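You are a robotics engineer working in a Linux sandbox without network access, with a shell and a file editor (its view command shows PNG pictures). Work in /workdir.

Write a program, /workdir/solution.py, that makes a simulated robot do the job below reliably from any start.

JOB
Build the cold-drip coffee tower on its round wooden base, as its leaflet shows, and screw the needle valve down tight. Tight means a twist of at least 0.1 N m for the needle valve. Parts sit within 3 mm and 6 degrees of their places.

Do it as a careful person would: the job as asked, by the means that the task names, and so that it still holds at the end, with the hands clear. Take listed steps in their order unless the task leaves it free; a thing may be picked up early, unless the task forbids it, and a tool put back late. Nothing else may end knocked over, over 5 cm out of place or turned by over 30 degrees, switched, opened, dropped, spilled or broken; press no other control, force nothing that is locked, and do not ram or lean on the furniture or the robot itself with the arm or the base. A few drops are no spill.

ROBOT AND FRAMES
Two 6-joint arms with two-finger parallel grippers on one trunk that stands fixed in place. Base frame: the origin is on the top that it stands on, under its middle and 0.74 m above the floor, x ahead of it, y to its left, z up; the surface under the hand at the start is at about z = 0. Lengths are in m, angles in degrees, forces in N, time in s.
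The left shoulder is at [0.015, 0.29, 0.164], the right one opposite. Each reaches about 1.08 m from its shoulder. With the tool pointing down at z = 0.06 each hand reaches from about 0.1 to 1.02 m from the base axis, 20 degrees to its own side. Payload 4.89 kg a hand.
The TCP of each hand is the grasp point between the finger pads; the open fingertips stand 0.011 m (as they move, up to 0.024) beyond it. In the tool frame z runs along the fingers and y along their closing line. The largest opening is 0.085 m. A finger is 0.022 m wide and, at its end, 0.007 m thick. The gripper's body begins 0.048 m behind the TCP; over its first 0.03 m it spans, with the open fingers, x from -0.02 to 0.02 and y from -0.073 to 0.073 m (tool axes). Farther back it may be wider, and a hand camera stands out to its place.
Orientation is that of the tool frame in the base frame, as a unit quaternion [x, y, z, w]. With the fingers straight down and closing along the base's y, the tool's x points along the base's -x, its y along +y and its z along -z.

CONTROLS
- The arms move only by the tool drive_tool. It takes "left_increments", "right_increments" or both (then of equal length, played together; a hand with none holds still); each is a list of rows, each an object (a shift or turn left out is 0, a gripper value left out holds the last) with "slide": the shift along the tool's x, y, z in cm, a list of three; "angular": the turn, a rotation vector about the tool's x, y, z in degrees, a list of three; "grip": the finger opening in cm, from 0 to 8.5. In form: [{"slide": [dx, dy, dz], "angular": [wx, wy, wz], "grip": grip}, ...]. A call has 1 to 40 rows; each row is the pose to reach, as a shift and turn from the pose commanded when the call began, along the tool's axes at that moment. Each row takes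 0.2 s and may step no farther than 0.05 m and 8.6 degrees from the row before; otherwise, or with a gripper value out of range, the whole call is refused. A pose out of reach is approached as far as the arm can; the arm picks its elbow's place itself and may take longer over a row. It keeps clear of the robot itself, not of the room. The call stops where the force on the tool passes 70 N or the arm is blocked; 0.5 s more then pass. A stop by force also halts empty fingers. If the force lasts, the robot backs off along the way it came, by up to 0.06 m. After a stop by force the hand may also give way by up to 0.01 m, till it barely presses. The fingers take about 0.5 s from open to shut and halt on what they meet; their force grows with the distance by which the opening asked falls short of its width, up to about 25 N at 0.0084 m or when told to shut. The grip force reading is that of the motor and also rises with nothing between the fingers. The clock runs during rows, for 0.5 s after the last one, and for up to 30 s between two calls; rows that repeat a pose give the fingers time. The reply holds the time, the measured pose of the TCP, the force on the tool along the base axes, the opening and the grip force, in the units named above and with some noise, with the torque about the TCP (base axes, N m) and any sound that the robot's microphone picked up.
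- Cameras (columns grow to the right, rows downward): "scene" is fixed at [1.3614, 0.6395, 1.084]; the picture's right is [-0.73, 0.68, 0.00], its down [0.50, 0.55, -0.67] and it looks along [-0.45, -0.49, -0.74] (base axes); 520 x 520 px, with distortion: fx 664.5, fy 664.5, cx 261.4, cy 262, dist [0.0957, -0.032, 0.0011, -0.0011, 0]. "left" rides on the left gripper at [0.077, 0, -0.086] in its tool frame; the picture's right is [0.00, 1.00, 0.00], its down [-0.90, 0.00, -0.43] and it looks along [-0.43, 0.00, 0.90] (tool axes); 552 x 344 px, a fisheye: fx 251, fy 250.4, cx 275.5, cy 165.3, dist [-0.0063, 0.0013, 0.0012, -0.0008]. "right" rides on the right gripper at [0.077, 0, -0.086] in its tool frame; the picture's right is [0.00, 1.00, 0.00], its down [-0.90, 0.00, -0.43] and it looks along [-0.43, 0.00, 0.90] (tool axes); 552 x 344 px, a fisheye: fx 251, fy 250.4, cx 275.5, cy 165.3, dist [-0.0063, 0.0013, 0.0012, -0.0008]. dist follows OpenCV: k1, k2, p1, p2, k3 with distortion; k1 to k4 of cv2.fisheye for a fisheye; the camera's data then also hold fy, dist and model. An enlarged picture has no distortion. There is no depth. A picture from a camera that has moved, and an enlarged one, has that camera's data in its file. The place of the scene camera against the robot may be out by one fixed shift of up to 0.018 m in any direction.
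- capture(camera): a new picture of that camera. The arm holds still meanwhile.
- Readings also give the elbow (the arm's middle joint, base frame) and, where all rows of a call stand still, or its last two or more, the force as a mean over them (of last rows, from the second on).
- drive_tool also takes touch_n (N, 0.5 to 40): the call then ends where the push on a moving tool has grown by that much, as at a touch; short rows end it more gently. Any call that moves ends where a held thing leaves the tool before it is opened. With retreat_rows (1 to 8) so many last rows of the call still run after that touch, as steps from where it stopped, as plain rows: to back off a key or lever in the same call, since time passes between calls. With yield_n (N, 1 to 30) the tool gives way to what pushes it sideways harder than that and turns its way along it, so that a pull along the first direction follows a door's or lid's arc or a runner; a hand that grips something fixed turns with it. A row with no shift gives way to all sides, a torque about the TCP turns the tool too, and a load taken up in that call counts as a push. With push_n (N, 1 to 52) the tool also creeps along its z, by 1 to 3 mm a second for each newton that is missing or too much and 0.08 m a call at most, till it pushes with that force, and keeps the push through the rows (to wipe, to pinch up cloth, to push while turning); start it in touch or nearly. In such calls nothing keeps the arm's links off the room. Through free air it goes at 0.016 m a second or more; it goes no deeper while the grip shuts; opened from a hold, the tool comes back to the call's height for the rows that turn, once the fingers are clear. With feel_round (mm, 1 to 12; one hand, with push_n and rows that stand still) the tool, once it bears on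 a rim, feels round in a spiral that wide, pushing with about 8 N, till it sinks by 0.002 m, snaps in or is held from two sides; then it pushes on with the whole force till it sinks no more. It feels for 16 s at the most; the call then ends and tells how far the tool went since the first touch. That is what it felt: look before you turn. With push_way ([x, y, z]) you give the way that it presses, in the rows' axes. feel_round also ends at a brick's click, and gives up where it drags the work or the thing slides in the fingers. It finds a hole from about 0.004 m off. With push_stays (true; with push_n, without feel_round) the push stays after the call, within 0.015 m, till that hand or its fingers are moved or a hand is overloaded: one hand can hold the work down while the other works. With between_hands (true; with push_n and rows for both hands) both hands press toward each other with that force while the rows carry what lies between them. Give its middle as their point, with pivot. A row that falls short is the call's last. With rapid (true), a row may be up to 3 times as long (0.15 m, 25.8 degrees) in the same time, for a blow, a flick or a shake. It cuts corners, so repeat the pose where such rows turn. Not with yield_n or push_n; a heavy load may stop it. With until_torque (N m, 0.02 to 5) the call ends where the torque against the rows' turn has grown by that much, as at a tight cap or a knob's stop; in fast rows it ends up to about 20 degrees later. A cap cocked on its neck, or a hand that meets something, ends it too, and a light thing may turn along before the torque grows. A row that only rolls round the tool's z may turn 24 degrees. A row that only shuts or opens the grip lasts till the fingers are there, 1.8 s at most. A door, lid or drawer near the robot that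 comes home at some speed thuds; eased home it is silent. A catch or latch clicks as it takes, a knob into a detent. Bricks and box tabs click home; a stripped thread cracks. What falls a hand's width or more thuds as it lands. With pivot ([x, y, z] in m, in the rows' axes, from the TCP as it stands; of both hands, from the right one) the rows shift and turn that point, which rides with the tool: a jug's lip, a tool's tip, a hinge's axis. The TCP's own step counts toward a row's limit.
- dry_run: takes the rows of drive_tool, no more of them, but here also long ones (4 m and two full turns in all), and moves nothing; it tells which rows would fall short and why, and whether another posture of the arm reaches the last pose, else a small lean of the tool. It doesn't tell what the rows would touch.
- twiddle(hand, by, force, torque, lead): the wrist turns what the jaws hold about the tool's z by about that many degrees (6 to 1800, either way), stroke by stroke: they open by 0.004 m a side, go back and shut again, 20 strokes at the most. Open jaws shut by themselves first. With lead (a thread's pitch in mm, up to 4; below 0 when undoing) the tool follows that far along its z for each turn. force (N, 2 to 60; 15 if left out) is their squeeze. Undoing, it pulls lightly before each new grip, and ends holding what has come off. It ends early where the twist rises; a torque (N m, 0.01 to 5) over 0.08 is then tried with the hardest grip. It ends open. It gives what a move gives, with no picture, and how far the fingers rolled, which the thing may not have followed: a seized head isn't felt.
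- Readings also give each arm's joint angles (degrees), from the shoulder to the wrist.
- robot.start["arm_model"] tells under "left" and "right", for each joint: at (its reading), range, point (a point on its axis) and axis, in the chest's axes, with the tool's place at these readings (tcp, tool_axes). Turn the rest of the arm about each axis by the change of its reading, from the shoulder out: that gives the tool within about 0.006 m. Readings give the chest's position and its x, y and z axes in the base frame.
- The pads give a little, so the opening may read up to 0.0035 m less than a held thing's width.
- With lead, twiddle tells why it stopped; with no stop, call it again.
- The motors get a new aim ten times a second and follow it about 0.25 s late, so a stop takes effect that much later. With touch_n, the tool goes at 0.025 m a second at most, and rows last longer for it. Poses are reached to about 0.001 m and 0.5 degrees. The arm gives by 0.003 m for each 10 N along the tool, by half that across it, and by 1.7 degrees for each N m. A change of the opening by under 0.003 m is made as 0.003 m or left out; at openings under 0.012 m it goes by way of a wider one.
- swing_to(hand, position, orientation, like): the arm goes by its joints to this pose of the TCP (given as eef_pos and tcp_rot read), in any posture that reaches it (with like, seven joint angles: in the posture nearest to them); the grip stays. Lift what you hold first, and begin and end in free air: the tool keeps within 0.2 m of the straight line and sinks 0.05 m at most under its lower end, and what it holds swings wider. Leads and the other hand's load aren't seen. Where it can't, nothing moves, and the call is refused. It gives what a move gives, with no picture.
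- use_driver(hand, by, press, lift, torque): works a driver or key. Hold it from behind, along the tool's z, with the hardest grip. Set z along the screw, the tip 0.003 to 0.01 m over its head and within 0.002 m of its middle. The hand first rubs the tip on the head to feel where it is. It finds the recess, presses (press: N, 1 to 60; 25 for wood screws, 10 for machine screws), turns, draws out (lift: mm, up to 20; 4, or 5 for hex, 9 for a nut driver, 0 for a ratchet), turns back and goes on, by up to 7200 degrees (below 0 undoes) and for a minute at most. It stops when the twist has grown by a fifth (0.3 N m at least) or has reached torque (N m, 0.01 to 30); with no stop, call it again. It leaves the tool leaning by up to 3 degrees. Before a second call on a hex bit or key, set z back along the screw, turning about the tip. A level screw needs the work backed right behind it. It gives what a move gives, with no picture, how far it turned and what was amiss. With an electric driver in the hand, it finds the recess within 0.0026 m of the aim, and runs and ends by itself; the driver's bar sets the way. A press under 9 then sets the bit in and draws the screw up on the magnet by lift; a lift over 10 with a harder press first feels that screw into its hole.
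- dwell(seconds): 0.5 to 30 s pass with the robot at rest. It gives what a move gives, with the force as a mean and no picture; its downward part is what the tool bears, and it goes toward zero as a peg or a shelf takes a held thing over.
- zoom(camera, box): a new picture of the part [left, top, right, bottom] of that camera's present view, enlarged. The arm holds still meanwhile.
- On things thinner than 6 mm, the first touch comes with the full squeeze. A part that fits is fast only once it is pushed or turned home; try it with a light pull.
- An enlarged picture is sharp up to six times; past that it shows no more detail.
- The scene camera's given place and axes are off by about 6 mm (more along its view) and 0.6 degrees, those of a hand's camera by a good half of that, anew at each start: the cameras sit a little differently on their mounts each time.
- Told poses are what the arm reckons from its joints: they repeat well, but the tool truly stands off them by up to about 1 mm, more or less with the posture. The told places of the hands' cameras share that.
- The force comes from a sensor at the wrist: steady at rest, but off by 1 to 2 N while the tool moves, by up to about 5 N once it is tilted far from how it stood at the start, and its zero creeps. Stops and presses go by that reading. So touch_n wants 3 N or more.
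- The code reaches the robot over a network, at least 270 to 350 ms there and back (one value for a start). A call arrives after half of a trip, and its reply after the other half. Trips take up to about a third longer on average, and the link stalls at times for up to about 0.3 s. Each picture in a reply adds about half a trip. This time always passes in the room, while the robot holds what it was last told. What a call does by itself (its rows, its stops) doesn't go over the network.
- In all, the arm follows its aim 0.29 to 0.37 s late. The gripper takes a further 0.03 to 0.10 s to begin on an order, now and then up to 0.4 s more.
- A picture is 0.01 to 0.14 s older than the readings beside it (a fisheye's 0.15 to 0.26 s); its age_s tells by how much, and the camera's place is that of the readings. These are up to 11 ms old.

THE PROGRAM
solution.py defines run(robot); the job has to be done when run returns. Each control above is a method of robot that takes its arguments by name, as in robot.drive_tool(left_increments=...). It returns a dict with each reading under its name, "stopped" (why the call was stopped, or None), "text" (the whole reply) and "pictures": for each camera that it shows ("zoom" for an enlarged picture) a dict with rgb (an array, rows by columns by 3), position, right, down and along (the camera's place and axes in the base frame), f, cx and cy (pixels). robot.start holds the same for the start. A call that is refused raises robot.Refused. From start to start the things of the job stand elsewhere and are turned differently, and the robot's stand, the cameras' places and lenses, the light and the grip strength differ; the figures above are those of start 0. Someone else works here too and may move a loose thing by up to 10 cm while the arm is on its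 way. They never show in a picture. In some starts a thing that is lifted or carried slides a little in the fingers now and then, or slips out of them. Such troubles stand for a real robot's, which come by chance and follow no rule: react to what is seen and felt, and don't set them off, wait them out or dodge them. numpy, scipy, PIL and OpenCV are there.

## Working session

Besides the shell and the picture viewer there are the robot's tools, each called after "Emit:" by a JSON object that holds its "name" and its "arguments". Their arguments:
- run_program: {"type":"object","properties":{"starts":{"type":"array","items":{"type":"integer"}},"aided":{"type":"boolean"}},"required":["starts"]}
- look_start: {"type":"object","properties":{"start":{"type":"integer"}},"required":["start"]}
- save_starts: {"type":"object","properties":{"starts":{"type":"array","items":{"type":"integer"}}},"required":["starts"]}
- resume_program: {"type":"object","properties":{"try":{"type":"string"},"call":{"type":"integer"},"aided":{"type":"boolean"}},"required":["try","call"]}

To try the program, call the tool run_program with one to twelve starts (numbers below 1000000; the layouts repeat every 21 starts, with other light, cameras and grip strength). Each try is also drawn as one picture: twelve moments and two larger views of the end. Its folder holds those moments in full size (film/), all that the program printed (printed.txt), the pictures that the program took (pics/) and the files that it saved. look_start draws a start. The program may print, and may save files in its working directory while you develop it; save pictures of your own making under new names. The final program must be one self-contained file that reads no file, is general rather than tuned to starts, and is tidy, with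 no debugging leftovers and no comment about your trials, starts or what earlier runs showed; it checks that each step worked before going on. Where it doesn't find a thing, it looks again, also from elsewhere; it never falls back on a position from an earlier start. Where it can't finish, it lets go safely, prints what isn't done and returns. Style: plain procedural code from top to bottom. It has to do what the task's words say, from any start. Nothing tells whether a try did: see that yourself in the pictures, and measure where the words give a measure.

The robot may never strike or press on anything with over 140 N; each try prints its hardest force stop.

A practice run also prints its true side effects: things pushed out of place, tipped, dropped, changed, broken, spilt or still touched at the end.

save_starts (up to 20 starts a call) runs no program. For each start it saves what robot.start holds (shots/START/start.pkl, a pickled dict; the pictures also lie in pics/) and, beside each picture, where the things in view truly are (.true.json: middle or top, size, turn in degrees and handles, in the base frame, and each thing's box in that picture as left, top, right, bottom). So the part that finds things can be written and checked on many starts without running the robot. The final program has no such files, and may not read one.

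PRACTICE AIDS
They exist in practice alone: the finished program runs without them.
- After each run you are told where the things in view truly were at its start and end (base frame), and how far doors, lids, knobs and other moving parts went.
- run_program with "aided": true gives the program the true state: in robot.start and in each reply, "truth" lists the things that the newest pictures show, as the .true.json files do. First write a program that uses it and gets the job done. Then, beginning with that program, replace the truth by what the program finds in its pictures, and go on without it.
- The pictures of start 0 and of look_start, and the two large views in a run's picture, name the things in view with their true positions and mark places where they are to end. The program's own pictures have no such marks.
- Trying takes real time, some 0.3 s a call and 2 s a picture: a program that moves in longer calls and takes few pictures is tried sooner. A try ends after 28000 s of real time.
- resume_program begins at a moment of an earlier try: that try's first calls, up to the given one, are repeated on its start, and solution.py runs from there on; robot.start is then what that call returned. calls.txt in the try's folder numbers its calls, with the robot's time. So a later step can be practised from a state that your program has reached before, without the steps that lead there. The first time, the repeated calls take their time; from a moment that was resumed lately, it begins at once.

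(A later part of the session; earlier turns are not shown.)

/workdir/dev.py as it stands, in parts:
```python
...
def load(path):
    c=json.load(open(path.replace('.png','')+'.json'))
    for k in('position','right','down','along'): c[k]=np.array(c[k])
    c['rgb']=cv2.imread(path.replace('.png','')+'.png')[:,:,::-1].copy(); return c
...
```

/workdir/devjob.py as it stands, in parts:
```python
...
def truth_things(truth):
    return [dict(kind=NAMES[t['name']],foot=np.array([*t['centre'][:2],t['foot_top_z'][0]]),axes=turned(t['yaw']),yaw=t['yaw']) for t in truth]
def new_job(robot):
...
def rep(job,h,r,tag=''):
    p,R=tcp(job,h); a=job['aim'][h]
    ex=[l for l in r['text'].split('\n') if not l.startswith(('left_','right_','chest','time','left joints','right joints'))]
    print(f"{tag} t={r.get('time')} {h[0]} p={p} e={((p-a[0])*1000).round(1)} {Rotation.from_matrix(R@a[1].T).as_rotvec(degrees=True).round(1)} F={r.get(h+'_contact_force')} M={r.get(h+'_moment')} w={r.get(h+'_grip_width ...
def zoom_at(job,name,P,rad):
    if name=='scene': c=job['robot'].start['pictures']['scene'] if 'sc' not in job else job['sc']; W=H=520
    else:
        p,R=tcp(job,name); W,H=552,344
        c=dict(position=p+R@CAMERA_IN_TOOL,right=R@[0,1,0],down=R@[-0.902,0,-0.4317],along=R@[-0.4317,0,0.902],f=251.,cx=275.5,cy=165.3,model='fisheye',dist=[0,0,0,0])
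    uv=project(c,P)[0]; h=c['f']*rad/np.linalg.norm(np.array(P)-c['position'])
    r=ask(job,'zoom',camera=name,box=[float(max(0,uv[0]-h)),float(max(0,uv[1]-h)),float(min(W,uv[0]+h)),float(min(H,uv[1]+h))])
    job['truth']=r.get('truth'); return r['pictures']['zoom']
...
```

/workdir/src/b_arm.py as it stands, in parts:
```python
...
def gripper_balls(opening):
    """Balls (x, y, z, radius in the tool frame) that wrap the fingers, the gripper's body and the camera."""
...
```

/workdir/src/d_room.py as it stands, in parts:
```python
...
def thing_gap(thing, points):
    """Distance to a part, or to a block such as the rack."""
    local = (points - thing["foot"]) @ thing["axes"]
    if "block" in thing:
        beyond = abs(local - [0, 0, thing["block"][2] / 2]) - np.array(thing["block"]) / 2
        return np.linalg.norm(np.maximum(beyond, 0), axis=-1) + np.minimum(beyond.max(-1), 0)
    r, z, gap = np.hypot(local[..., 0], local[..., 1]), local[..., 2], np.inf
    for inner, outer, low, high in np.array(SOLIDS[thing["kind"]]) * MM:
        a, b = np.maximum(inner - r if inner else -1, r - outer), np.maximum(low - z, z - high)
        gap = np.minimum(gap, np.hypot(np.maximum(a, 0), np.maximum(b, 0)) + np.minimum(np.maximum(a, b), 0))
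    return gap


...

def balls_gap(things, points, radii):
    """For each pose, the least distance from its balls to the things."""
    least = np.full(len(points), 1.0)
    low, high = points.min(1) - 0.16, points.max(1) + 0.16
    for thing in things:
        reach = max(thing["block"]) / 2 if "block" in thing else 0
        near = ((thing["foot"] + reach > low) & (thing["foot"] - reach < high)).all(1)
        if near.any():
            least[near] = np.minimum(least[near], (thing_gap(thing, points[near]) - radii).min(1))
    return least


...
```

View /workdir/tmp/m.png

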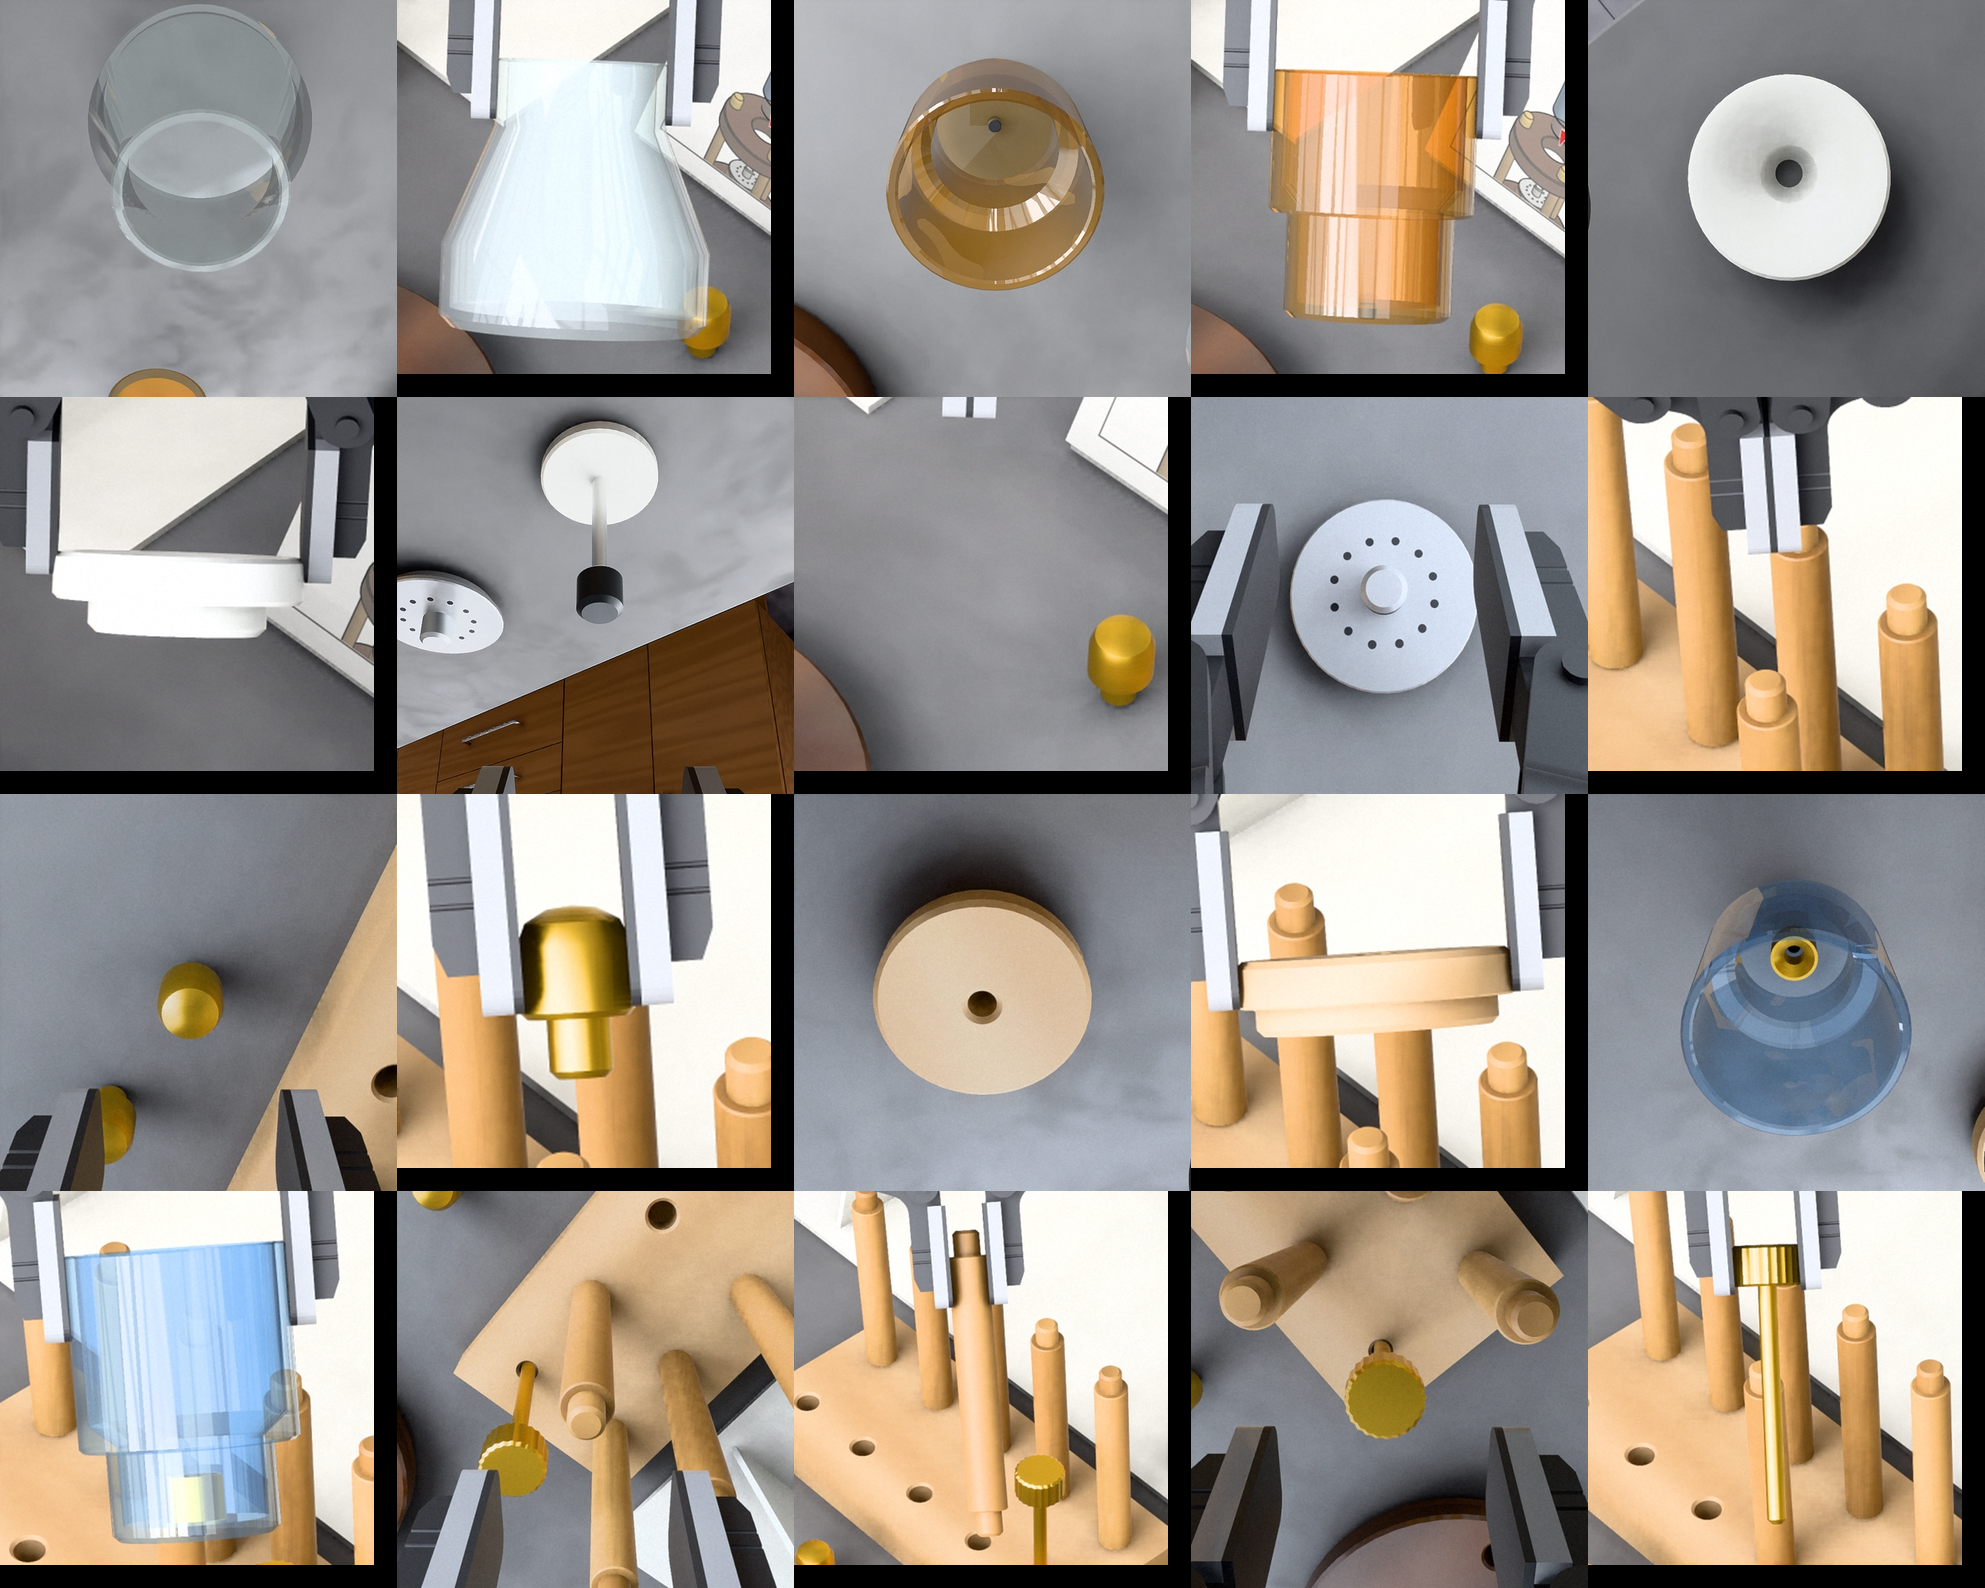

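```bash
cd /workdir && cat > src/c_parts.py <<'E'

# ---------------------------------------------------------------- the parts

# Each part is turned from a profile: (radius, height) in mm, from its foot up the outside and down the inside.
PROFILES = {
    "base": [(0, 0), (68.5, 0), (70, 1.5), (70, 18.5), (68.5, 20), (39, 20), (37.5, 18.5), (37.5, 17), (0, 17)],
    "ring": [(23.7, 0), (66.5, 0), (68, 1.5), (68, 18.5), (66.5, 20), (23.7, 20), (22.7, 19), (22.7, 1)],
    "post": [(0, 0), (4, 0), (5, 1), (5, 9.5), (6.5, 9.5), (7.5, 10.5), (7.5, 103.5), (6.5, 104.5), (5, 104.5), (5, 113), (4, 114), (0, 114)],
    "carafe": [(0, 0), (33, 0), (36, 3), (36, 23), (23, 55), (23, 72), (20, 72), (20, 55), (33, 23), (33, 3), (0, 3)],
    "funnel": [(3.7, 0), (17.2, 0), (19.2, 2), (19.2, 7), (27, 7), (27, 16), (26, 17), (7.5, 13), (3.7, 7)],
    "chamber": [(2, 0), (20.7, 0), (22.25, 1.5), (22.25, 28), (27.5, 28), (27.5, 66), (25, 66), (25, 34), (19.7, 28), (19.7, 2.5), (2, 2.5)],
    "filter": [(0, 0), (17.5, 0), (18.5, 1), (18.5, 4), (17.5, 5), (2, 5), (2, 42), (6, 42), (6, 52.5), (4.5, 54), (0, 54)],
    "sieve": [(0, 0), (23, 0), (24.5, 1.5), (24.5, 5), (27.5, 5), (27.5, 8), (27, 8.5), (6, 8.5), (6, 20.5), (4.5, 22), (0, 22)],
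    "finial": [(0, 0), (4, 0), (5, 1), (5, 10), (8, 10), (9, 11), (9, 22.5), (7, 25.5), (0, 27)],
    "vessel": [(3, 0), (20.7, 0), (22.25, 1.5), (22.25, 24.4), (29.5, 24.4), (29.5, 77), (27, 77), (27, 30), (19.7, 24), (19.7, 3), (7, 3), (7, 16), (6, 16), (3, 11)],
    "lid": [(3.8, 0), (24.8, 0), (26.3, 1.5), (26.3, 6), (29.3, 6), (29.3, 15.5), (27.8, 17), (5.3, 17), (3.8, 15.5)],
    "needle": [(0, 0), (2, 0), (3, 1), (3, 77), (11.1, 77), (11.1, 89), (10.1, 90), (0, 90)],
}
# Which corners of a profile show as edges, and which stretches (from the corner of that number) as outlines.
CORNERS = {"base": [2, 3, 4, 5, 7], "ring": [2, 3, 4, 5, 6, 7], "post": [2, 5, 6, 9, 10], "carafe": [2, 5, 6], "funnel": [4, 5, 0],
           "chamber": [2, 5, 6], "filter": [2, 3, 7, 8, 9], "sieve": [5, 7, 8, 9], "finial": [5, 6, 7], "vessel": [2, 5, 6, 11, 13],
           "lid": [4, 5, 6, 7, 8], "needle": [4, 5, 6]}
STRETCHES = {"base": [2], "ring": [2], "post": [2, 5, 8], "carafe": [2, 3, 4], "funnel": [2, 4], "chamber": [2, 4], "filter": [2, 5, 7],
             "sieve": [7], "finial": [2, 5, 6], "vessel": [2, 4], "lid": [2, 4], "needle": [2, 4]}
# Holes round the middle: how many, how far out, their radius and their height.
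HOLES = {"base": (3, 54, 5.8, 20), "ring": (3, 54, 5.8, 20), "sieve": (12, 15, 1.2, 8.5)}
GLASS = ("carafe", "chamber", "vessel")


def distance_table(profile):
    """The signed distance to a profile for each half millimetre of radius and height, from 10 mm under its foot."""
    inside = np.zeros((540, 340), np.uint8)
    cv2.fillPoly(inside, [np.round((np.array(profile) + [0, 10]) * 64).astype(np.int32)], 1, shift=4)
    return (ndimage.distance_transform_edt(1 - inside) - ndimage.distance_transform_edt(inside))[::2, ::2] / 4 * MM


DISTANCES = {kind: distance_table(profile) for kind, profile in PROFILES.items()}
RADIUS = {kind: max(r for r, _ in profile) * MM for kind, profile in PROFILES.items()}
HEIGHT = {kind: max(z for _, z in profile) * MM for kind, profile in PROFILES.items()}
E
python3 - <<'E'
import re
s=open('/workdir/src/d_room.py').read()
a=s.index('    r, z, gap = np.hypot(local'); b=s.index('def balls_gap')
s=s[:a]+'''    table = DISTANCES[thing["kind"]]
    r, z = np.hypot(local[..., 0], local[..., 1]) * 2000, local[..., 2] * 2000 + 20
    column, row = np.minimum(r, table.shape[1] - 1), np.clip(z, 0, table.shape[0] - 1)
    return table[(row + 0.5).astype(int), (column + 0.5).astype(int)] + np.hypot(r - column, z - row) / 2000 * 0.8


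def held_balls(kind, foot, axes):
    """Points (as balls of no radius) on the outside of a part that has this pose in the tool frame."""
    profile, points = np.array(PROFILES[kind]) * MM, []
    for a, b in zip(profile, profile[1:]):
        if b[1] > a[1] + 0.003 or a[1] == b[1] == 0:
            for r, z in np.linspace(b, a, 1 if a[1] == b[1] else 2 + int((b[1] - a[1]) / 0.022)):
                around = np.linspace(0, 2 * np.pi, int(np.clip(r / 0.002, 5, 24)), endpoint=False)
                points.append(np.c_[r * np.cos(around), r * np.sin(around), z + 0 * around])
    points = np.vstack(points) @ axes.T + foot
    return np.c_[points, np.zeros(len(points))]


'''+s[b:]
open('/workdir/src/d_room.py','w').write(s)
E
cat > src/f_sight.py <<'E'

# ---------------------------------------------------------------- seeing

CAMERA_AXES = np.array([[0.0, 1.0, 0.0], [-0.902, 0.0, -0.4317], [-0.4317, 0.0, 0.902]]).T


def develop(shot, hand=None, pose=None, opening=None):
    """A picture with its camera and its colour gradients."""
    smooth = cv2.GaussianBlur(shot["rgb"].astype(np.float32), (0, 0), 1.0)
    picture = {"rgb": smooth, "hand": hand, "tool": pose, "opening": opening, "f": shot["f"], "centre": np.array([shot["cx"], shot["cy"]]),
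               "told": (np.array(shot["position"]), np.array([shot["right"], shot["down"], shot["along"]]).T),
               "slopes": [cv2.Sobel(smooth, -1, *way) / 8 for way in ((1, 0), (0, 1))]}
    picture["eye"], picture["axes"] = picture["told"]
    return picture


def remount(picture, mount):
    """Correct a picture's camera by a shift and a turn in the camera's own axes."""
    eye, axes = picture["told"]
    picture["eye"], picture["axes"] = eye + axes @ mount[:3], axes @ Rotation.from_rotvec(mount[3:]).as_matrix()


def pixels(picture, points):
    seen = (points - picture["eye"]) @ picture["axes"]
    return picture["f"] * seen[..., :2] / np.maximum(seen[..., 2:], 0.01) + picture["centre"]


def in_frame(picture, uv, margin=3):
    return ((uv > margin) & (uv < np.array(picture["rgb"].shape[1::-1]) - margin - 1)).all(-1)


def on_level(picture, uv, height):
    """Where the rays through these pixels meet a level plane."""
    rays = np.concatenate([(uv - picture["centre"]) / picture["f"], np.ones_like(uv[..., :1])], -1) @ picture["axes"].T
    return picture["eye"] + rays * (height - picture["eye"][2]) / np.minimum(rays[..., 2:], -0.1)


def sample(image, uv):
    """An image's values at a table of pixel places."""
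    return cv2.remap(image, uv.astype(np.float32), None, cv2.INTER_LINEAR, borderMode=cv2.BORDER_REPLICATE)


def outline(kind, eye, spacing, holes=True):
    """Points and directions along a part's edges as seen from the eye, all in the part's own frame."""
    profile, points, ways = np.array(PROFILES[kind]) * MM, [], []
    circles = [(0, 0, *profile[k]) for k in CORNERS[kind]]
    if holes and kind in HOLES:
        count, out, r, z = HOLES[kind]
        circles += [(out * MM * np.cos(a), out * MM * np.sin(a), r * MM, z * MM) for a in np.arange(count) * 2 * np.pi / count]
    for x, y, r, z in circles:
        a = np.linspace(0, 2 * np.pi, int(np.clip(2 * np.pi * np.sqrt(r * 0.012) / spacing, 6, 200)), endpoint=False)
        points.append(np.c_[x + r * np.cos(a), y + r * np.sin(a), z + 0 * a])
        ways.append(np.c_[-np.sin(a), np.cos(a), 0 * a])
    for k in STRETCHES[kind]:
        low, rise = profile[k], profile[k + 1] - profile[k]
        cosine = (low[0] + rise[0] / rise[1] * (eye[2] - low[1])) / max(np.hypot(*eye[:2]), 1e-6)
        if abs(cosine) < 1:
            length = np.hypot(*rise) * np.hypot(*eye[:2]) / np.linalg.norm(eye)
            count = int(length / spacing + 0.5)
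            r, z = (low + rise * (np.arange(count)[:, None] + 0.5) / max(count, 1)).T
            for a in np.arctan2(eye[1], eye[0]) + np.arccos(cosine) * np.array([-1, 1]):
                points.append(np.c_[r * np.cos(a), r * np.sin(a), z])
                ways.append(np.tile([rise[0] * np.cos(a), rise[0] * np.sin(a), rise[1]] / np.hypot(*rise), (count, 1)))
    points, ways = np.vstack(points), np.vstack(ways)
    toward = (eye - points) / np.linalg.norm(eye - points, axis=1)[:, None]
    rays = points[:, None] + toward[:, None] * np.geomspace(0.0015, 0.11, 28)[:, None]
    shown = thing_gap({"kind": kind, "foot": np.zeros(3), "axes": np.eye(3)}, rays).min(1) > -0.0006
    return points[shown], ways[shown]


def hidden(picture, points, others):
    """Which points lie behind the camera's own hand or behind other things."""
    toward = picture["eye"] - points
    toward /= np.linalg.norm(toward, axis=1)[:, None]
    behind = np.zeros(len(points), bool)
    if picture["hand"]:
        balls = gripper_balls(picture["opening"])
        balls = balls[(balls[:, 2] > -0.085) & (balls[:, 3] > 0)]
        middles = (balls[:, :3] @ picture["tool"][1].T + picture["tool"][0])[None] - points[:, None]
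        along = np.maximum(np.einsum("nki,ni->nk", middles, toward), 0)
        behind = (np.linalg.norm(middles - along[..., None] * toward[:, None], axis=-1) < balls[:, 3] + 0.001).any(1)
    for other in others:
        kind = other["kind"]
        middle = other["foot"] + other["axes"][:, 2] * HEIGHT[kind] / 2
        size = np.hypot(RADIUS[kind], HEIGHT[kind] / 2)
        along = ((middle - points) * toward).sum(1)
        near = (np.linalg.norm(middle - points - along[:, None] * toward, axis=1) < size) & (along > -size) & ~behind
        if near.any():
            steps = np.maximum(along[near, None] + np.linspace(-size, size, 40), 0.003)
            behind[near] = thing_gap(other, points[near, None] + steps[..., None] * toward[near, None]).min(1) < 0.0003
    return behind


def seen_edges(picture, thing, others=(), count=6.0, holes=True):
    """The points of a part's edges that show in a picture (in the part's frame), their pixels and their normals."""
    spacing = count * np.linalg.norm(picture["eye"] - thing["foot"]) / picture["f"]
    own, ways = outline(thing["kind"], (picture["eye"] - thing["foot"]) @ thing["axes"], max(min(spacing, RADIUS[thing["kind"]] / 6), 0.0008), holes)
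    points = own @ thing["axes"].T + thing["foot"]
    uv = pixels(picture, points)
    along = pixels(picture, points + 0.0005 * ways @ thing["axes"].T) - uv
    shown = in_frame(picture, uv) & ~hidden(picture, points, others) & (points[:, 2] > -0.002)
    normals = along[:, ::-1] * [1, -1] / np.maximum(np.linalg.norm(along, axis=1), 1e-9)[:, None]
    return own[shown], uv[shown], normals[shown], shown.mean()


def edge_strengths(picture, uv, normals, reach):
    """How clearly an edge crosses each normal at each pixel along it, and by what fraction of a pixel it lies off."""
    places = uv[:, None] + normals[:, None] * np.arange(-reach - 1, reach + 2)[:, None]
    sideways = 1.5 * normals[:, None, ::-1] * [1, -1]
    du, dv = (sum(sample(slope, places + k * sideways) for k in (-1, 0, 1)) / 3 for slope in picture["slopes"])
    nu, nv = normals[:, 0, None, None], normals[:, 1, None, None]
    across, along = np.linalg.norm(du * nu + dv * nv, axis=-1), np.linalg.norm(du * nv - dv * nu, axis=-1)
    before, here, after = across[:, :-2], across[:, 1:-1], across[:, 2:]
    clear = np.maximum(here - 1.5 * along[:, 1:-1], 0) * (here > before) * (here >= after)
    return clear**2 / (clear**2 + 3.0**2) * (0.7 + 0.3 * clear / (clear + 15)), 0.5 * (after - before) / np.maximum(2 * here - before - after, 1e-6)


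def shifted(thing, change):
    """A part moved by a shift and by a turn about its middle."""
    half = np.array([0, 0, HEIGHT[thing["kind"]] / 2])
    axes = Rotation.from_rotvec(change[3:]).as_matrix() @ thing["axes"]
    return {**thing, "foot": thing["foot"] + thing["axes"] @ half + change[:3] - axes @ half, "axes": axes}


def fit(picture, thing, freedom, others=()):
    """The pose in which a part's edges agree best with a picture. The rows of freedom are its likely changes of pose.
    The result also tells the share of the edges that agree and the share that is in view."""
    random, state, width = np.random.default_rng(0), np.zeros(len(freedom)), 1.0
    for search in (True, True, False, False):
        guess = shifted(thing, state @ freedom)
        own, uv, normals, in_view = seen_edges(picture, guess, others)
        if len(uv) < 12:
            return {**thing, "agree": 0.0, "in_view": 0.0, "matches": None}
        moved = [shifted(thing, (state + 0.01 * unit) @ freedom) for unit in np.eye(len(freedom))]
        slopes = np.array([((pixels(picture, own @ m["axes"].T + m["foot"]) - uv) * normals).sum(1) / 0.01 for m in moved])
        sway = np.sqrt((slopes**2).sum(0).mean())
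        reach = int(np.clip(4 * sway * width, 5, 90)) if search else 4
        strengths, fractions = edge_strengths(picture, uv, normals, reach)
        rows, steps = np.arange(len(uv)), np.arange(-reach, reach + 1)
        if search:
            change, spread = np.zeros(len(state)), np.eye(len(state)) * (1.3 * width)**2
            for blur in np.geomspace(max(0.2 * sway * width, 1.2), 1.0, 5):
                bell = -0.5 * (np.arange(-int(1.5 * blur), int(1.5 * blur) + 1)[None] / blur)**2
                table = np.pad(ndimage.grey_dilation(strengths, structure=bell, mode="constant").clip(0), ((0, 0), (1, 1)))
                tries = np.vstack([change, random.multivariate_normal(change, spread, 1500)])
                columns = np.clip((tries @ slopes + reach + 1.5).astype(int), 0, 2 * reach + 2)
                merit = table[rows, columns].mean(1) - 0.004 * ((state + tries)**2).sum(1)
                best = tries[np.argsort(-merit)[:40]]
                change, spread = best[0], 1.5 * (best - best[0]).T @ (best - best[0]) / 40
            state, width = state + change, max(0.25, np.sqrt(np.trace(spread)))
        else:
            nearest = (strengths * np.exp(-0.5 * (steps / 1.5)**2)).argmax(1)
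            offsets, trust = steps[nearest] + fractions[rows, nearest].clip(-0.5, 0.5), strengths[rows, nearest]
            change = np.zeros(len(state))
            for _ in range(4):
                weights = trust * np.exp(-0.5 * ((offsets - change @ slopes) / 1.2)**2)
                change = np.linalg.solve(slopes * weights @ slopes.T + 6 * np.eye(len(state)), slopes * weights @ offsets - 6 * state)
            state = state + change
    matches = (own, uv + normals * offsets[:, None], normals, weights)
    return {**shifted(thing, state @ freedom), "agree": weights.mean(), "in_view": in_view, "matches": matches}


def loose(flat=0.0, up=0.0, tilt=0.0, spin=0.0):
    """Freedom to shift (mm) and to turn (degrees) in the base frame."""
    amounts = np.array([flat * MM, flat * MM, up * MM, *np.radians([tilt, tilt, spin])])
    return np.diag(amounts)[amounts > 0]
E
sed -i 's/\[a-e\]_/[a-y]_/' devjob.py
cat > devvis.py <<'E'
from devjob import *
def mont(ims,cols,out='/workdir/tmp/m.png',s=1.0):
    ims=[cv2.resize(i,None,fx=s,fy=s,interpolation=cv2.INTER_AREA) if s!=1 else i for i in ims]
    H=max(i.shape[0] for i in ims); W=max(i.shape[1] for i in ims); cols=min(cols,len(ims))
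    rows=-(-len(ims)//cols); M=np.zeros((rows*H,cols*W,3),np.uint8)
    for k,i in enumerate(ims): M[k//cols*H:k//cols*H+i.shape[0],k%cols*W:k%cols*W+i.shape[1]]=i
    cv2.imwrite(out,M[:,:,::-1])
def dataset(n,run='009',tags=('survey','calib')):
    P=pickle.load(open(f'/workdir/runs/{run}_start{n}/pics.pkl','rb')); out=[]
    for c in P:
        if c['tag'] not in tags: continue
        h=c['camera']; hand=h if h in SIDE else None
        p=develop(c,hand,tcp(c,h) if hand else None,c['now'][h+'_grip_width'] if hand else None); p['tag']=c['tag']; p['raw']=c['rgb']; out.append(p)
    return out,truth_things(pickle.load(open(f'/workdir/runs/{run}_start{n}/truth.pkl','rb')))
def overlay(p,things,others=(),k=1,crop=None,label=True):
    im=np.ascontiguousarray(p.get('raw',p['rgb']).astype(np.uint8)); im=cv2.resize(im,None,fx=k,fy=k,interpolation=cv2.INTER_CUBIC) if k!=1 else im.copy()
    for t in things:
        own,uv,n,_=seen_edges(p,t,[o for o in others if np.linalg.norm(o['foot']-t['foot'])>0.008])
        if not len(uv): continue
        s,_=edge_strengths(p,uv,n,1)
        for (u,v),g in zip((uv+0.5)*k-0.5,s.max(1)): cv2.circle(im,(int(u*16),int(v*16)),14,(0,255,0) if g>0.4 else (255,0,255),-1,cv2.LINE_AA,4)
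        if label: cv2.putText(im,f"{t['kind'][:4]} {t.get('agree',0):.2f}",tuple(((uv.min(0))*k).astype(int)+[0,0]),0,0.5,(255,0,0),1,cv2.LINE_AA)
    if crop is not None:
        u,v=(pixels(p,crop[0])*k).astype(int); r=int(crop[1]); im=np.pad(im,((r,r),(r,r),(0,0)))[max(v,0):max(v,0)+2*r,max(u,0):max(u,0)+2*r]
    return im
E
cat > tmp/v1.py <<'E'
from devvis import *
P,T=dataset(9); ims=[]
for p in P[:]:
    t0=time.time(); F=[]
    for t in T:
        if not in_frame(p,pixels(p,t['foot'])): continue
        f=fit(p,t,loose(4,2,0,2 if t['kind'] in HOLES else 0),[o for o in T if o is not t]); F.append(f)
        print(t['kind'],((f['foot']-t['foot'])*1000).round(1),round(f['agree'],2),end=' | ')
    print(round(time.time()-t0,2)); ims.append(overlay(p,F,F))
mont([ims[i] for i in (0,1,2,3,4,5,8,11)],4,s=0.9)
E
./py tmp/v1.py
```

```text
base [ 8.8  0.3 -4.4] 0.47 | post [ 7.6  0.6 -0.4] 0.33 | post [10.2  4.5 -1.3] 0.44 | carafe [ 9.  -0.4 -2.2] 0.67 | filter [ 9.2  1.2 -0.2] 0.56 | 0.13
ring [ 8.6 -0.4 -0.7] 0.5 | ring [ 9.  -0.7 -2.2] 0.5 | carafe [ 9.7 -1.1 -0.6] 0.63 | chamber [ 7.8 -0.7  0. ] 0.53 | 0.08
finial [ 9.7  4.4 -0.9] 0.54 | funnel [8.7 1.  0.4] 0.8 | filter [9.4 0.8 0. ] 0.63 | 0.06
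ring [ 8.4 -0.4  0.5] 0.46 | ring [ 8.7 -1.2 -0.8] 0.49 | chamber [ 7.6 -0.7  0. ] 0.56 | 0.09
base [ 8.4  4.  -4.6] 0.46 | ring [ 8.   2.9 -0.9] 0.51 | carafe [ 8.9  2.8 -2. ] 0.61 | funnel [7.8 5.  0.1] 0.78 | chamber [ 6.7  2.9 -0.1] 0.56 | filter [ 8.7  5.1 -0.4] 0.61 | 0.14
base [-3.5  4.2 -3.9] 0.44 | ring [-3.6  3.3 -1.2] 0.44 | carafe [-2.5  3.2 -1.4] 0.66 | funnel [-5.3  5.  -1.2] 0.76 | chamber [-4.3  3.  -1.2] 0.55 | filter [-4.   5.2 -1.4] 0.68 | 0.12
base [ 0.9 -7.1 -2.4] 0.49 | ring [ 0.1 -8.3 -1. ] 0.37 | ring [ 1.2 -8.3 -2.4] 0.5 | carafe [ 1.9 -7.2 -1.6] 0.6 | funnel [ 0.6 -6.3 -0.3] 0.8 | chamber [ 0.3 -7.4 -1.4] 0.63 | filter [ 1.4 -6.5 -0.3] 0.66 | 0.15
finial [-0.1  5.4 -0. ] 0.65 | 0.03
post [-0.4  5.2  0.2] 0.47 | post [-1.   5.5  0.2] 0.58 | post [-1.   5.1  0.1] 0.58 | post [-0.7  5.4  0.3] 0.59 | post [-0.8  5.   0.2] 0.56 | post [-0.3  5.   1. ] 0.58 | finial [-0.8  5.1  0.5] 0.58 | finial [-0.8  4.9  0.4] 0.57 | finial [-0.2  5.3 -0. ] 0.59 | 0.34
0.0
finial [-0.7  5.2  0.5] 0.58 | finial [-0.7  5.   0.3] 0.57 | funnel [-1.6 -0.1 -0.1] 0.67 | filter [-0.1  5.9  1.3] 0.63 | 0.08
base [-4.8  1.1 -0.3] 0.52 | post [-3.9  1.  -0.4] 0.5 | post [0. 0. 0.] 0.0 | post [-5.4 -1.1 -0. ] 0.5 | post [-4.   0.9 -0.1] 0.52 | post [-4.1  1.2 -0.2] 0.46 | finial [-4.2  1.6 -0.3] 0.58 | finial [-4.3  1.8 -0.3] 0.61 | filter [-3.6  1.2 -0.2] 0.71 | 0.23
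base [ 3.2 -2.7 -0.2] 0.47 | post [ 3.2 -3.   0.4] 0.59 | post [ 1.3 -2.8  0.4] 0.46 | post [ 2.6 -2.8 -0.5] 0.61 | post [ 2.6 -3.2  0. ] 0.55 | post [ 2.9 -2.8  0.1] 0.56 | finial [ 2.6 -2.7  0.6] 0.55 | finial [ 2.5 -2.6  0.8] 0.53 | funnel [ 3.9 -2.2  0.5] 0.72 | filter [ 4.7 -2.7  0.6] 0.63 | 0.32
base [ 2.6  5.1 -0.2] 0.53 | post [2.4 4.7 0.7] 0.58 | post [ 1.9  4.4 -0.7] 0.51 | post [ 2.1  4.9 -0.4] 0.55 | post [ 2.8  4.2 -0.3] 0.59 | post [ 2.7  4.6 -0.5] 0.46 | finial [1.8 5.2 0.1] 0.59 | finial [ 1.7  5.5 -0.1] 0.6 | funnel [2.9 5.2 1.4] 0.74 | filter [3.4 4.9 0.9] 0.65 | 0.29
```

View /workdir/tmp/m.png

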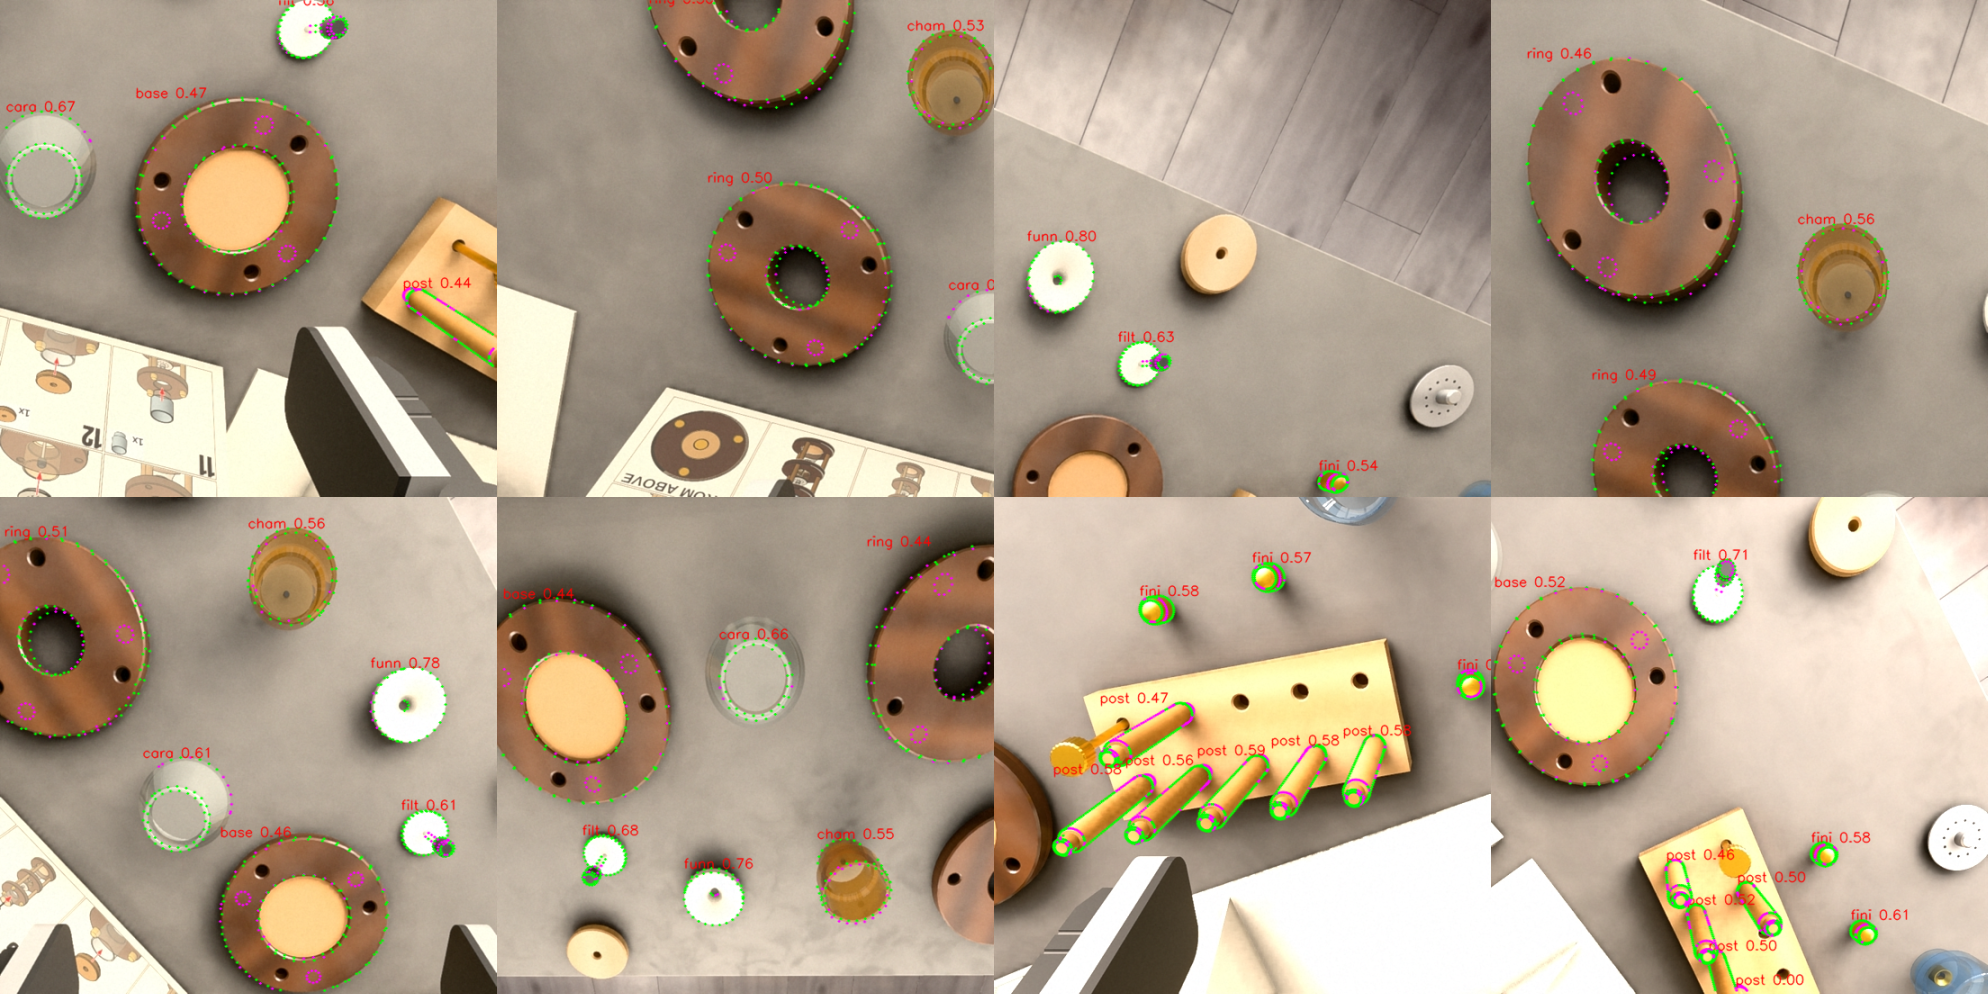

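```bash
cd /workdir && sed -i "s/axes=turned(t\['yaw'\])/axes=turned(t['yaw']+90)/" devjob.py && cat > tmp/v2.py <<'E'
from devvis import *
def fits(p,T,fr):
    out=[]
    for k,t in enumerate(T):
        if not in_frame(p,pixels(p,t['foot']+[0,0,0.015])) or t.get('lying'): continue
        f=fit(p,t,fr(t),[o for o in T if o is not t])
        if f['agree']>0.4 and f['in_view']>0.6: out.append((k,f))
    return out
def truthmount(P,T):
    m=np.zeros(6)
    for it,fl in enumerate((5,1,0.5)):
        for p in P: remount(p,m)
        obs=[(p,k,f['matches']) for p in P for k,f in fits(p,T,lambda t:loose(fl,min(fl,2),0,1 if t['kind'] in HOLES else 0)) if T[k]['kind'] not in (('base','post') if it<9 else ())]
        def res(x):
            for p in P: remount(p,x)
            return np.concatenate([((pixels(p,own@T[k]['axes'].T+T[k]['foot'])-uv)*n).sum(1)*np.sqrt(w) for p,k,(own,uv,n,w) in obs]+[x/np.array([4e-3]*3+[7e-3]*3)])
        s=least_squares(res,m,loss='soft_l1',x_scale=1e-3); m=s.x
    for p in P: remount(p,m)
    return m,np.sqrt((s.fun**2).mean())
if __name__=='__main__':
    M={}
    for n in (0,1,5,9,11,13,18,19):
        P,T=dataset(n)
        for t in T:
            t['lying']=t['kind']=='finial' and n in(1,19)
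        for h in SIDE:
            m,r=truthmount([p for p in P if p['hand']==h],T); M[n,h]=m
            print(n,h,(m[:3]*1000).round(1),np.degrees(m[3:]).round(2),round(r,2))
    pickle.dump(M,open('tmp/mounts.pkl','wb'))
E
time ./py tmp/v2.py; python3 -c "
import pickle;print(pickle.load(open('/workdir/runs/009_start19/truth.pkl','rb'))[9:12])"
```

```text
0 left [-3.2 -0.8  2.7] [-0.82  0.39  0.13] 1.06
0 right [ 0.3 -4.1 -2.7] [-0.15  0.16 -0.03] 0.8
1 left [-6.3  3.2  6.1] [-0.21 -0.03  0.11] 0.9
1 right [-3.7 -0.7  0.2] [-0.15  0.27  0.67] 0.64
5 left [ 5.3 -5.1  0.1] [-0.81 -0.75 -0.51] 1.05
5 right [-0.6  4.4  4.2] [ 0.39  0.05 -0.3 ] 0.71
9 left [-3.9 -0.1 -3.8] [-1.16  0.03  0.14] 1.02
9 right [ 0.7  3.9 -0.6] [0.74 0.42 0.23] 0.88
11 left [ 1.1 -1.9  6. ] [-0.39 -0.68  0.33] 0.96
11 right [-0.1 -2.   7. ] [-0.33 -0.14 -0.19] 0.91
13 left [ 5.1 -1.1  2.9] [ 0.14 -0.62 -0.55] 0.95
13 right [0.7 4.  2.4] [ 0.04 -0.31 -0.21] 0.51
18 left [-3.2 -1.8 -5. ] [-0.44 -0.12  0.16] 0.8
18 right [-1.6 -1.5  2.8] [-0.22  0.18  0.11] 0.83
19 left [1.9 0.3 2. ] [ 0.03 -0.08 -0.29] 0.7
19 right [ 3.  -0.5  1. ] [ 0.23 -0.24  0.03] 0.64
[{'name': 'brass finial', 'centre': [0.886, -0.232, 0.013], 'size': [0.018, 0.018, 0.026], 'yaw': -120.0, 'tilt': 0, 'foot_top_z': [0.0, 0.027]}, {'name': 'tower ring', 'centre': [0.961, 0.457, 0.01], 'size': [0.136, 0.136, 0.02], 'yaw': -178.0, 'tilt': 0, 'foot_top_z': [0.0, 0.02]}, {'name': 'tower ring', 'centre': [0.793, 0.45, 0.01], 'size': [0.136, 0.136, 0.02], 'yaw': 171.0, 'tilt': 0, 'foot_top_z': [0.0, 0.02]}]
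real	0m43.697s
user	1m1.872s
sys	0m0.367s
```

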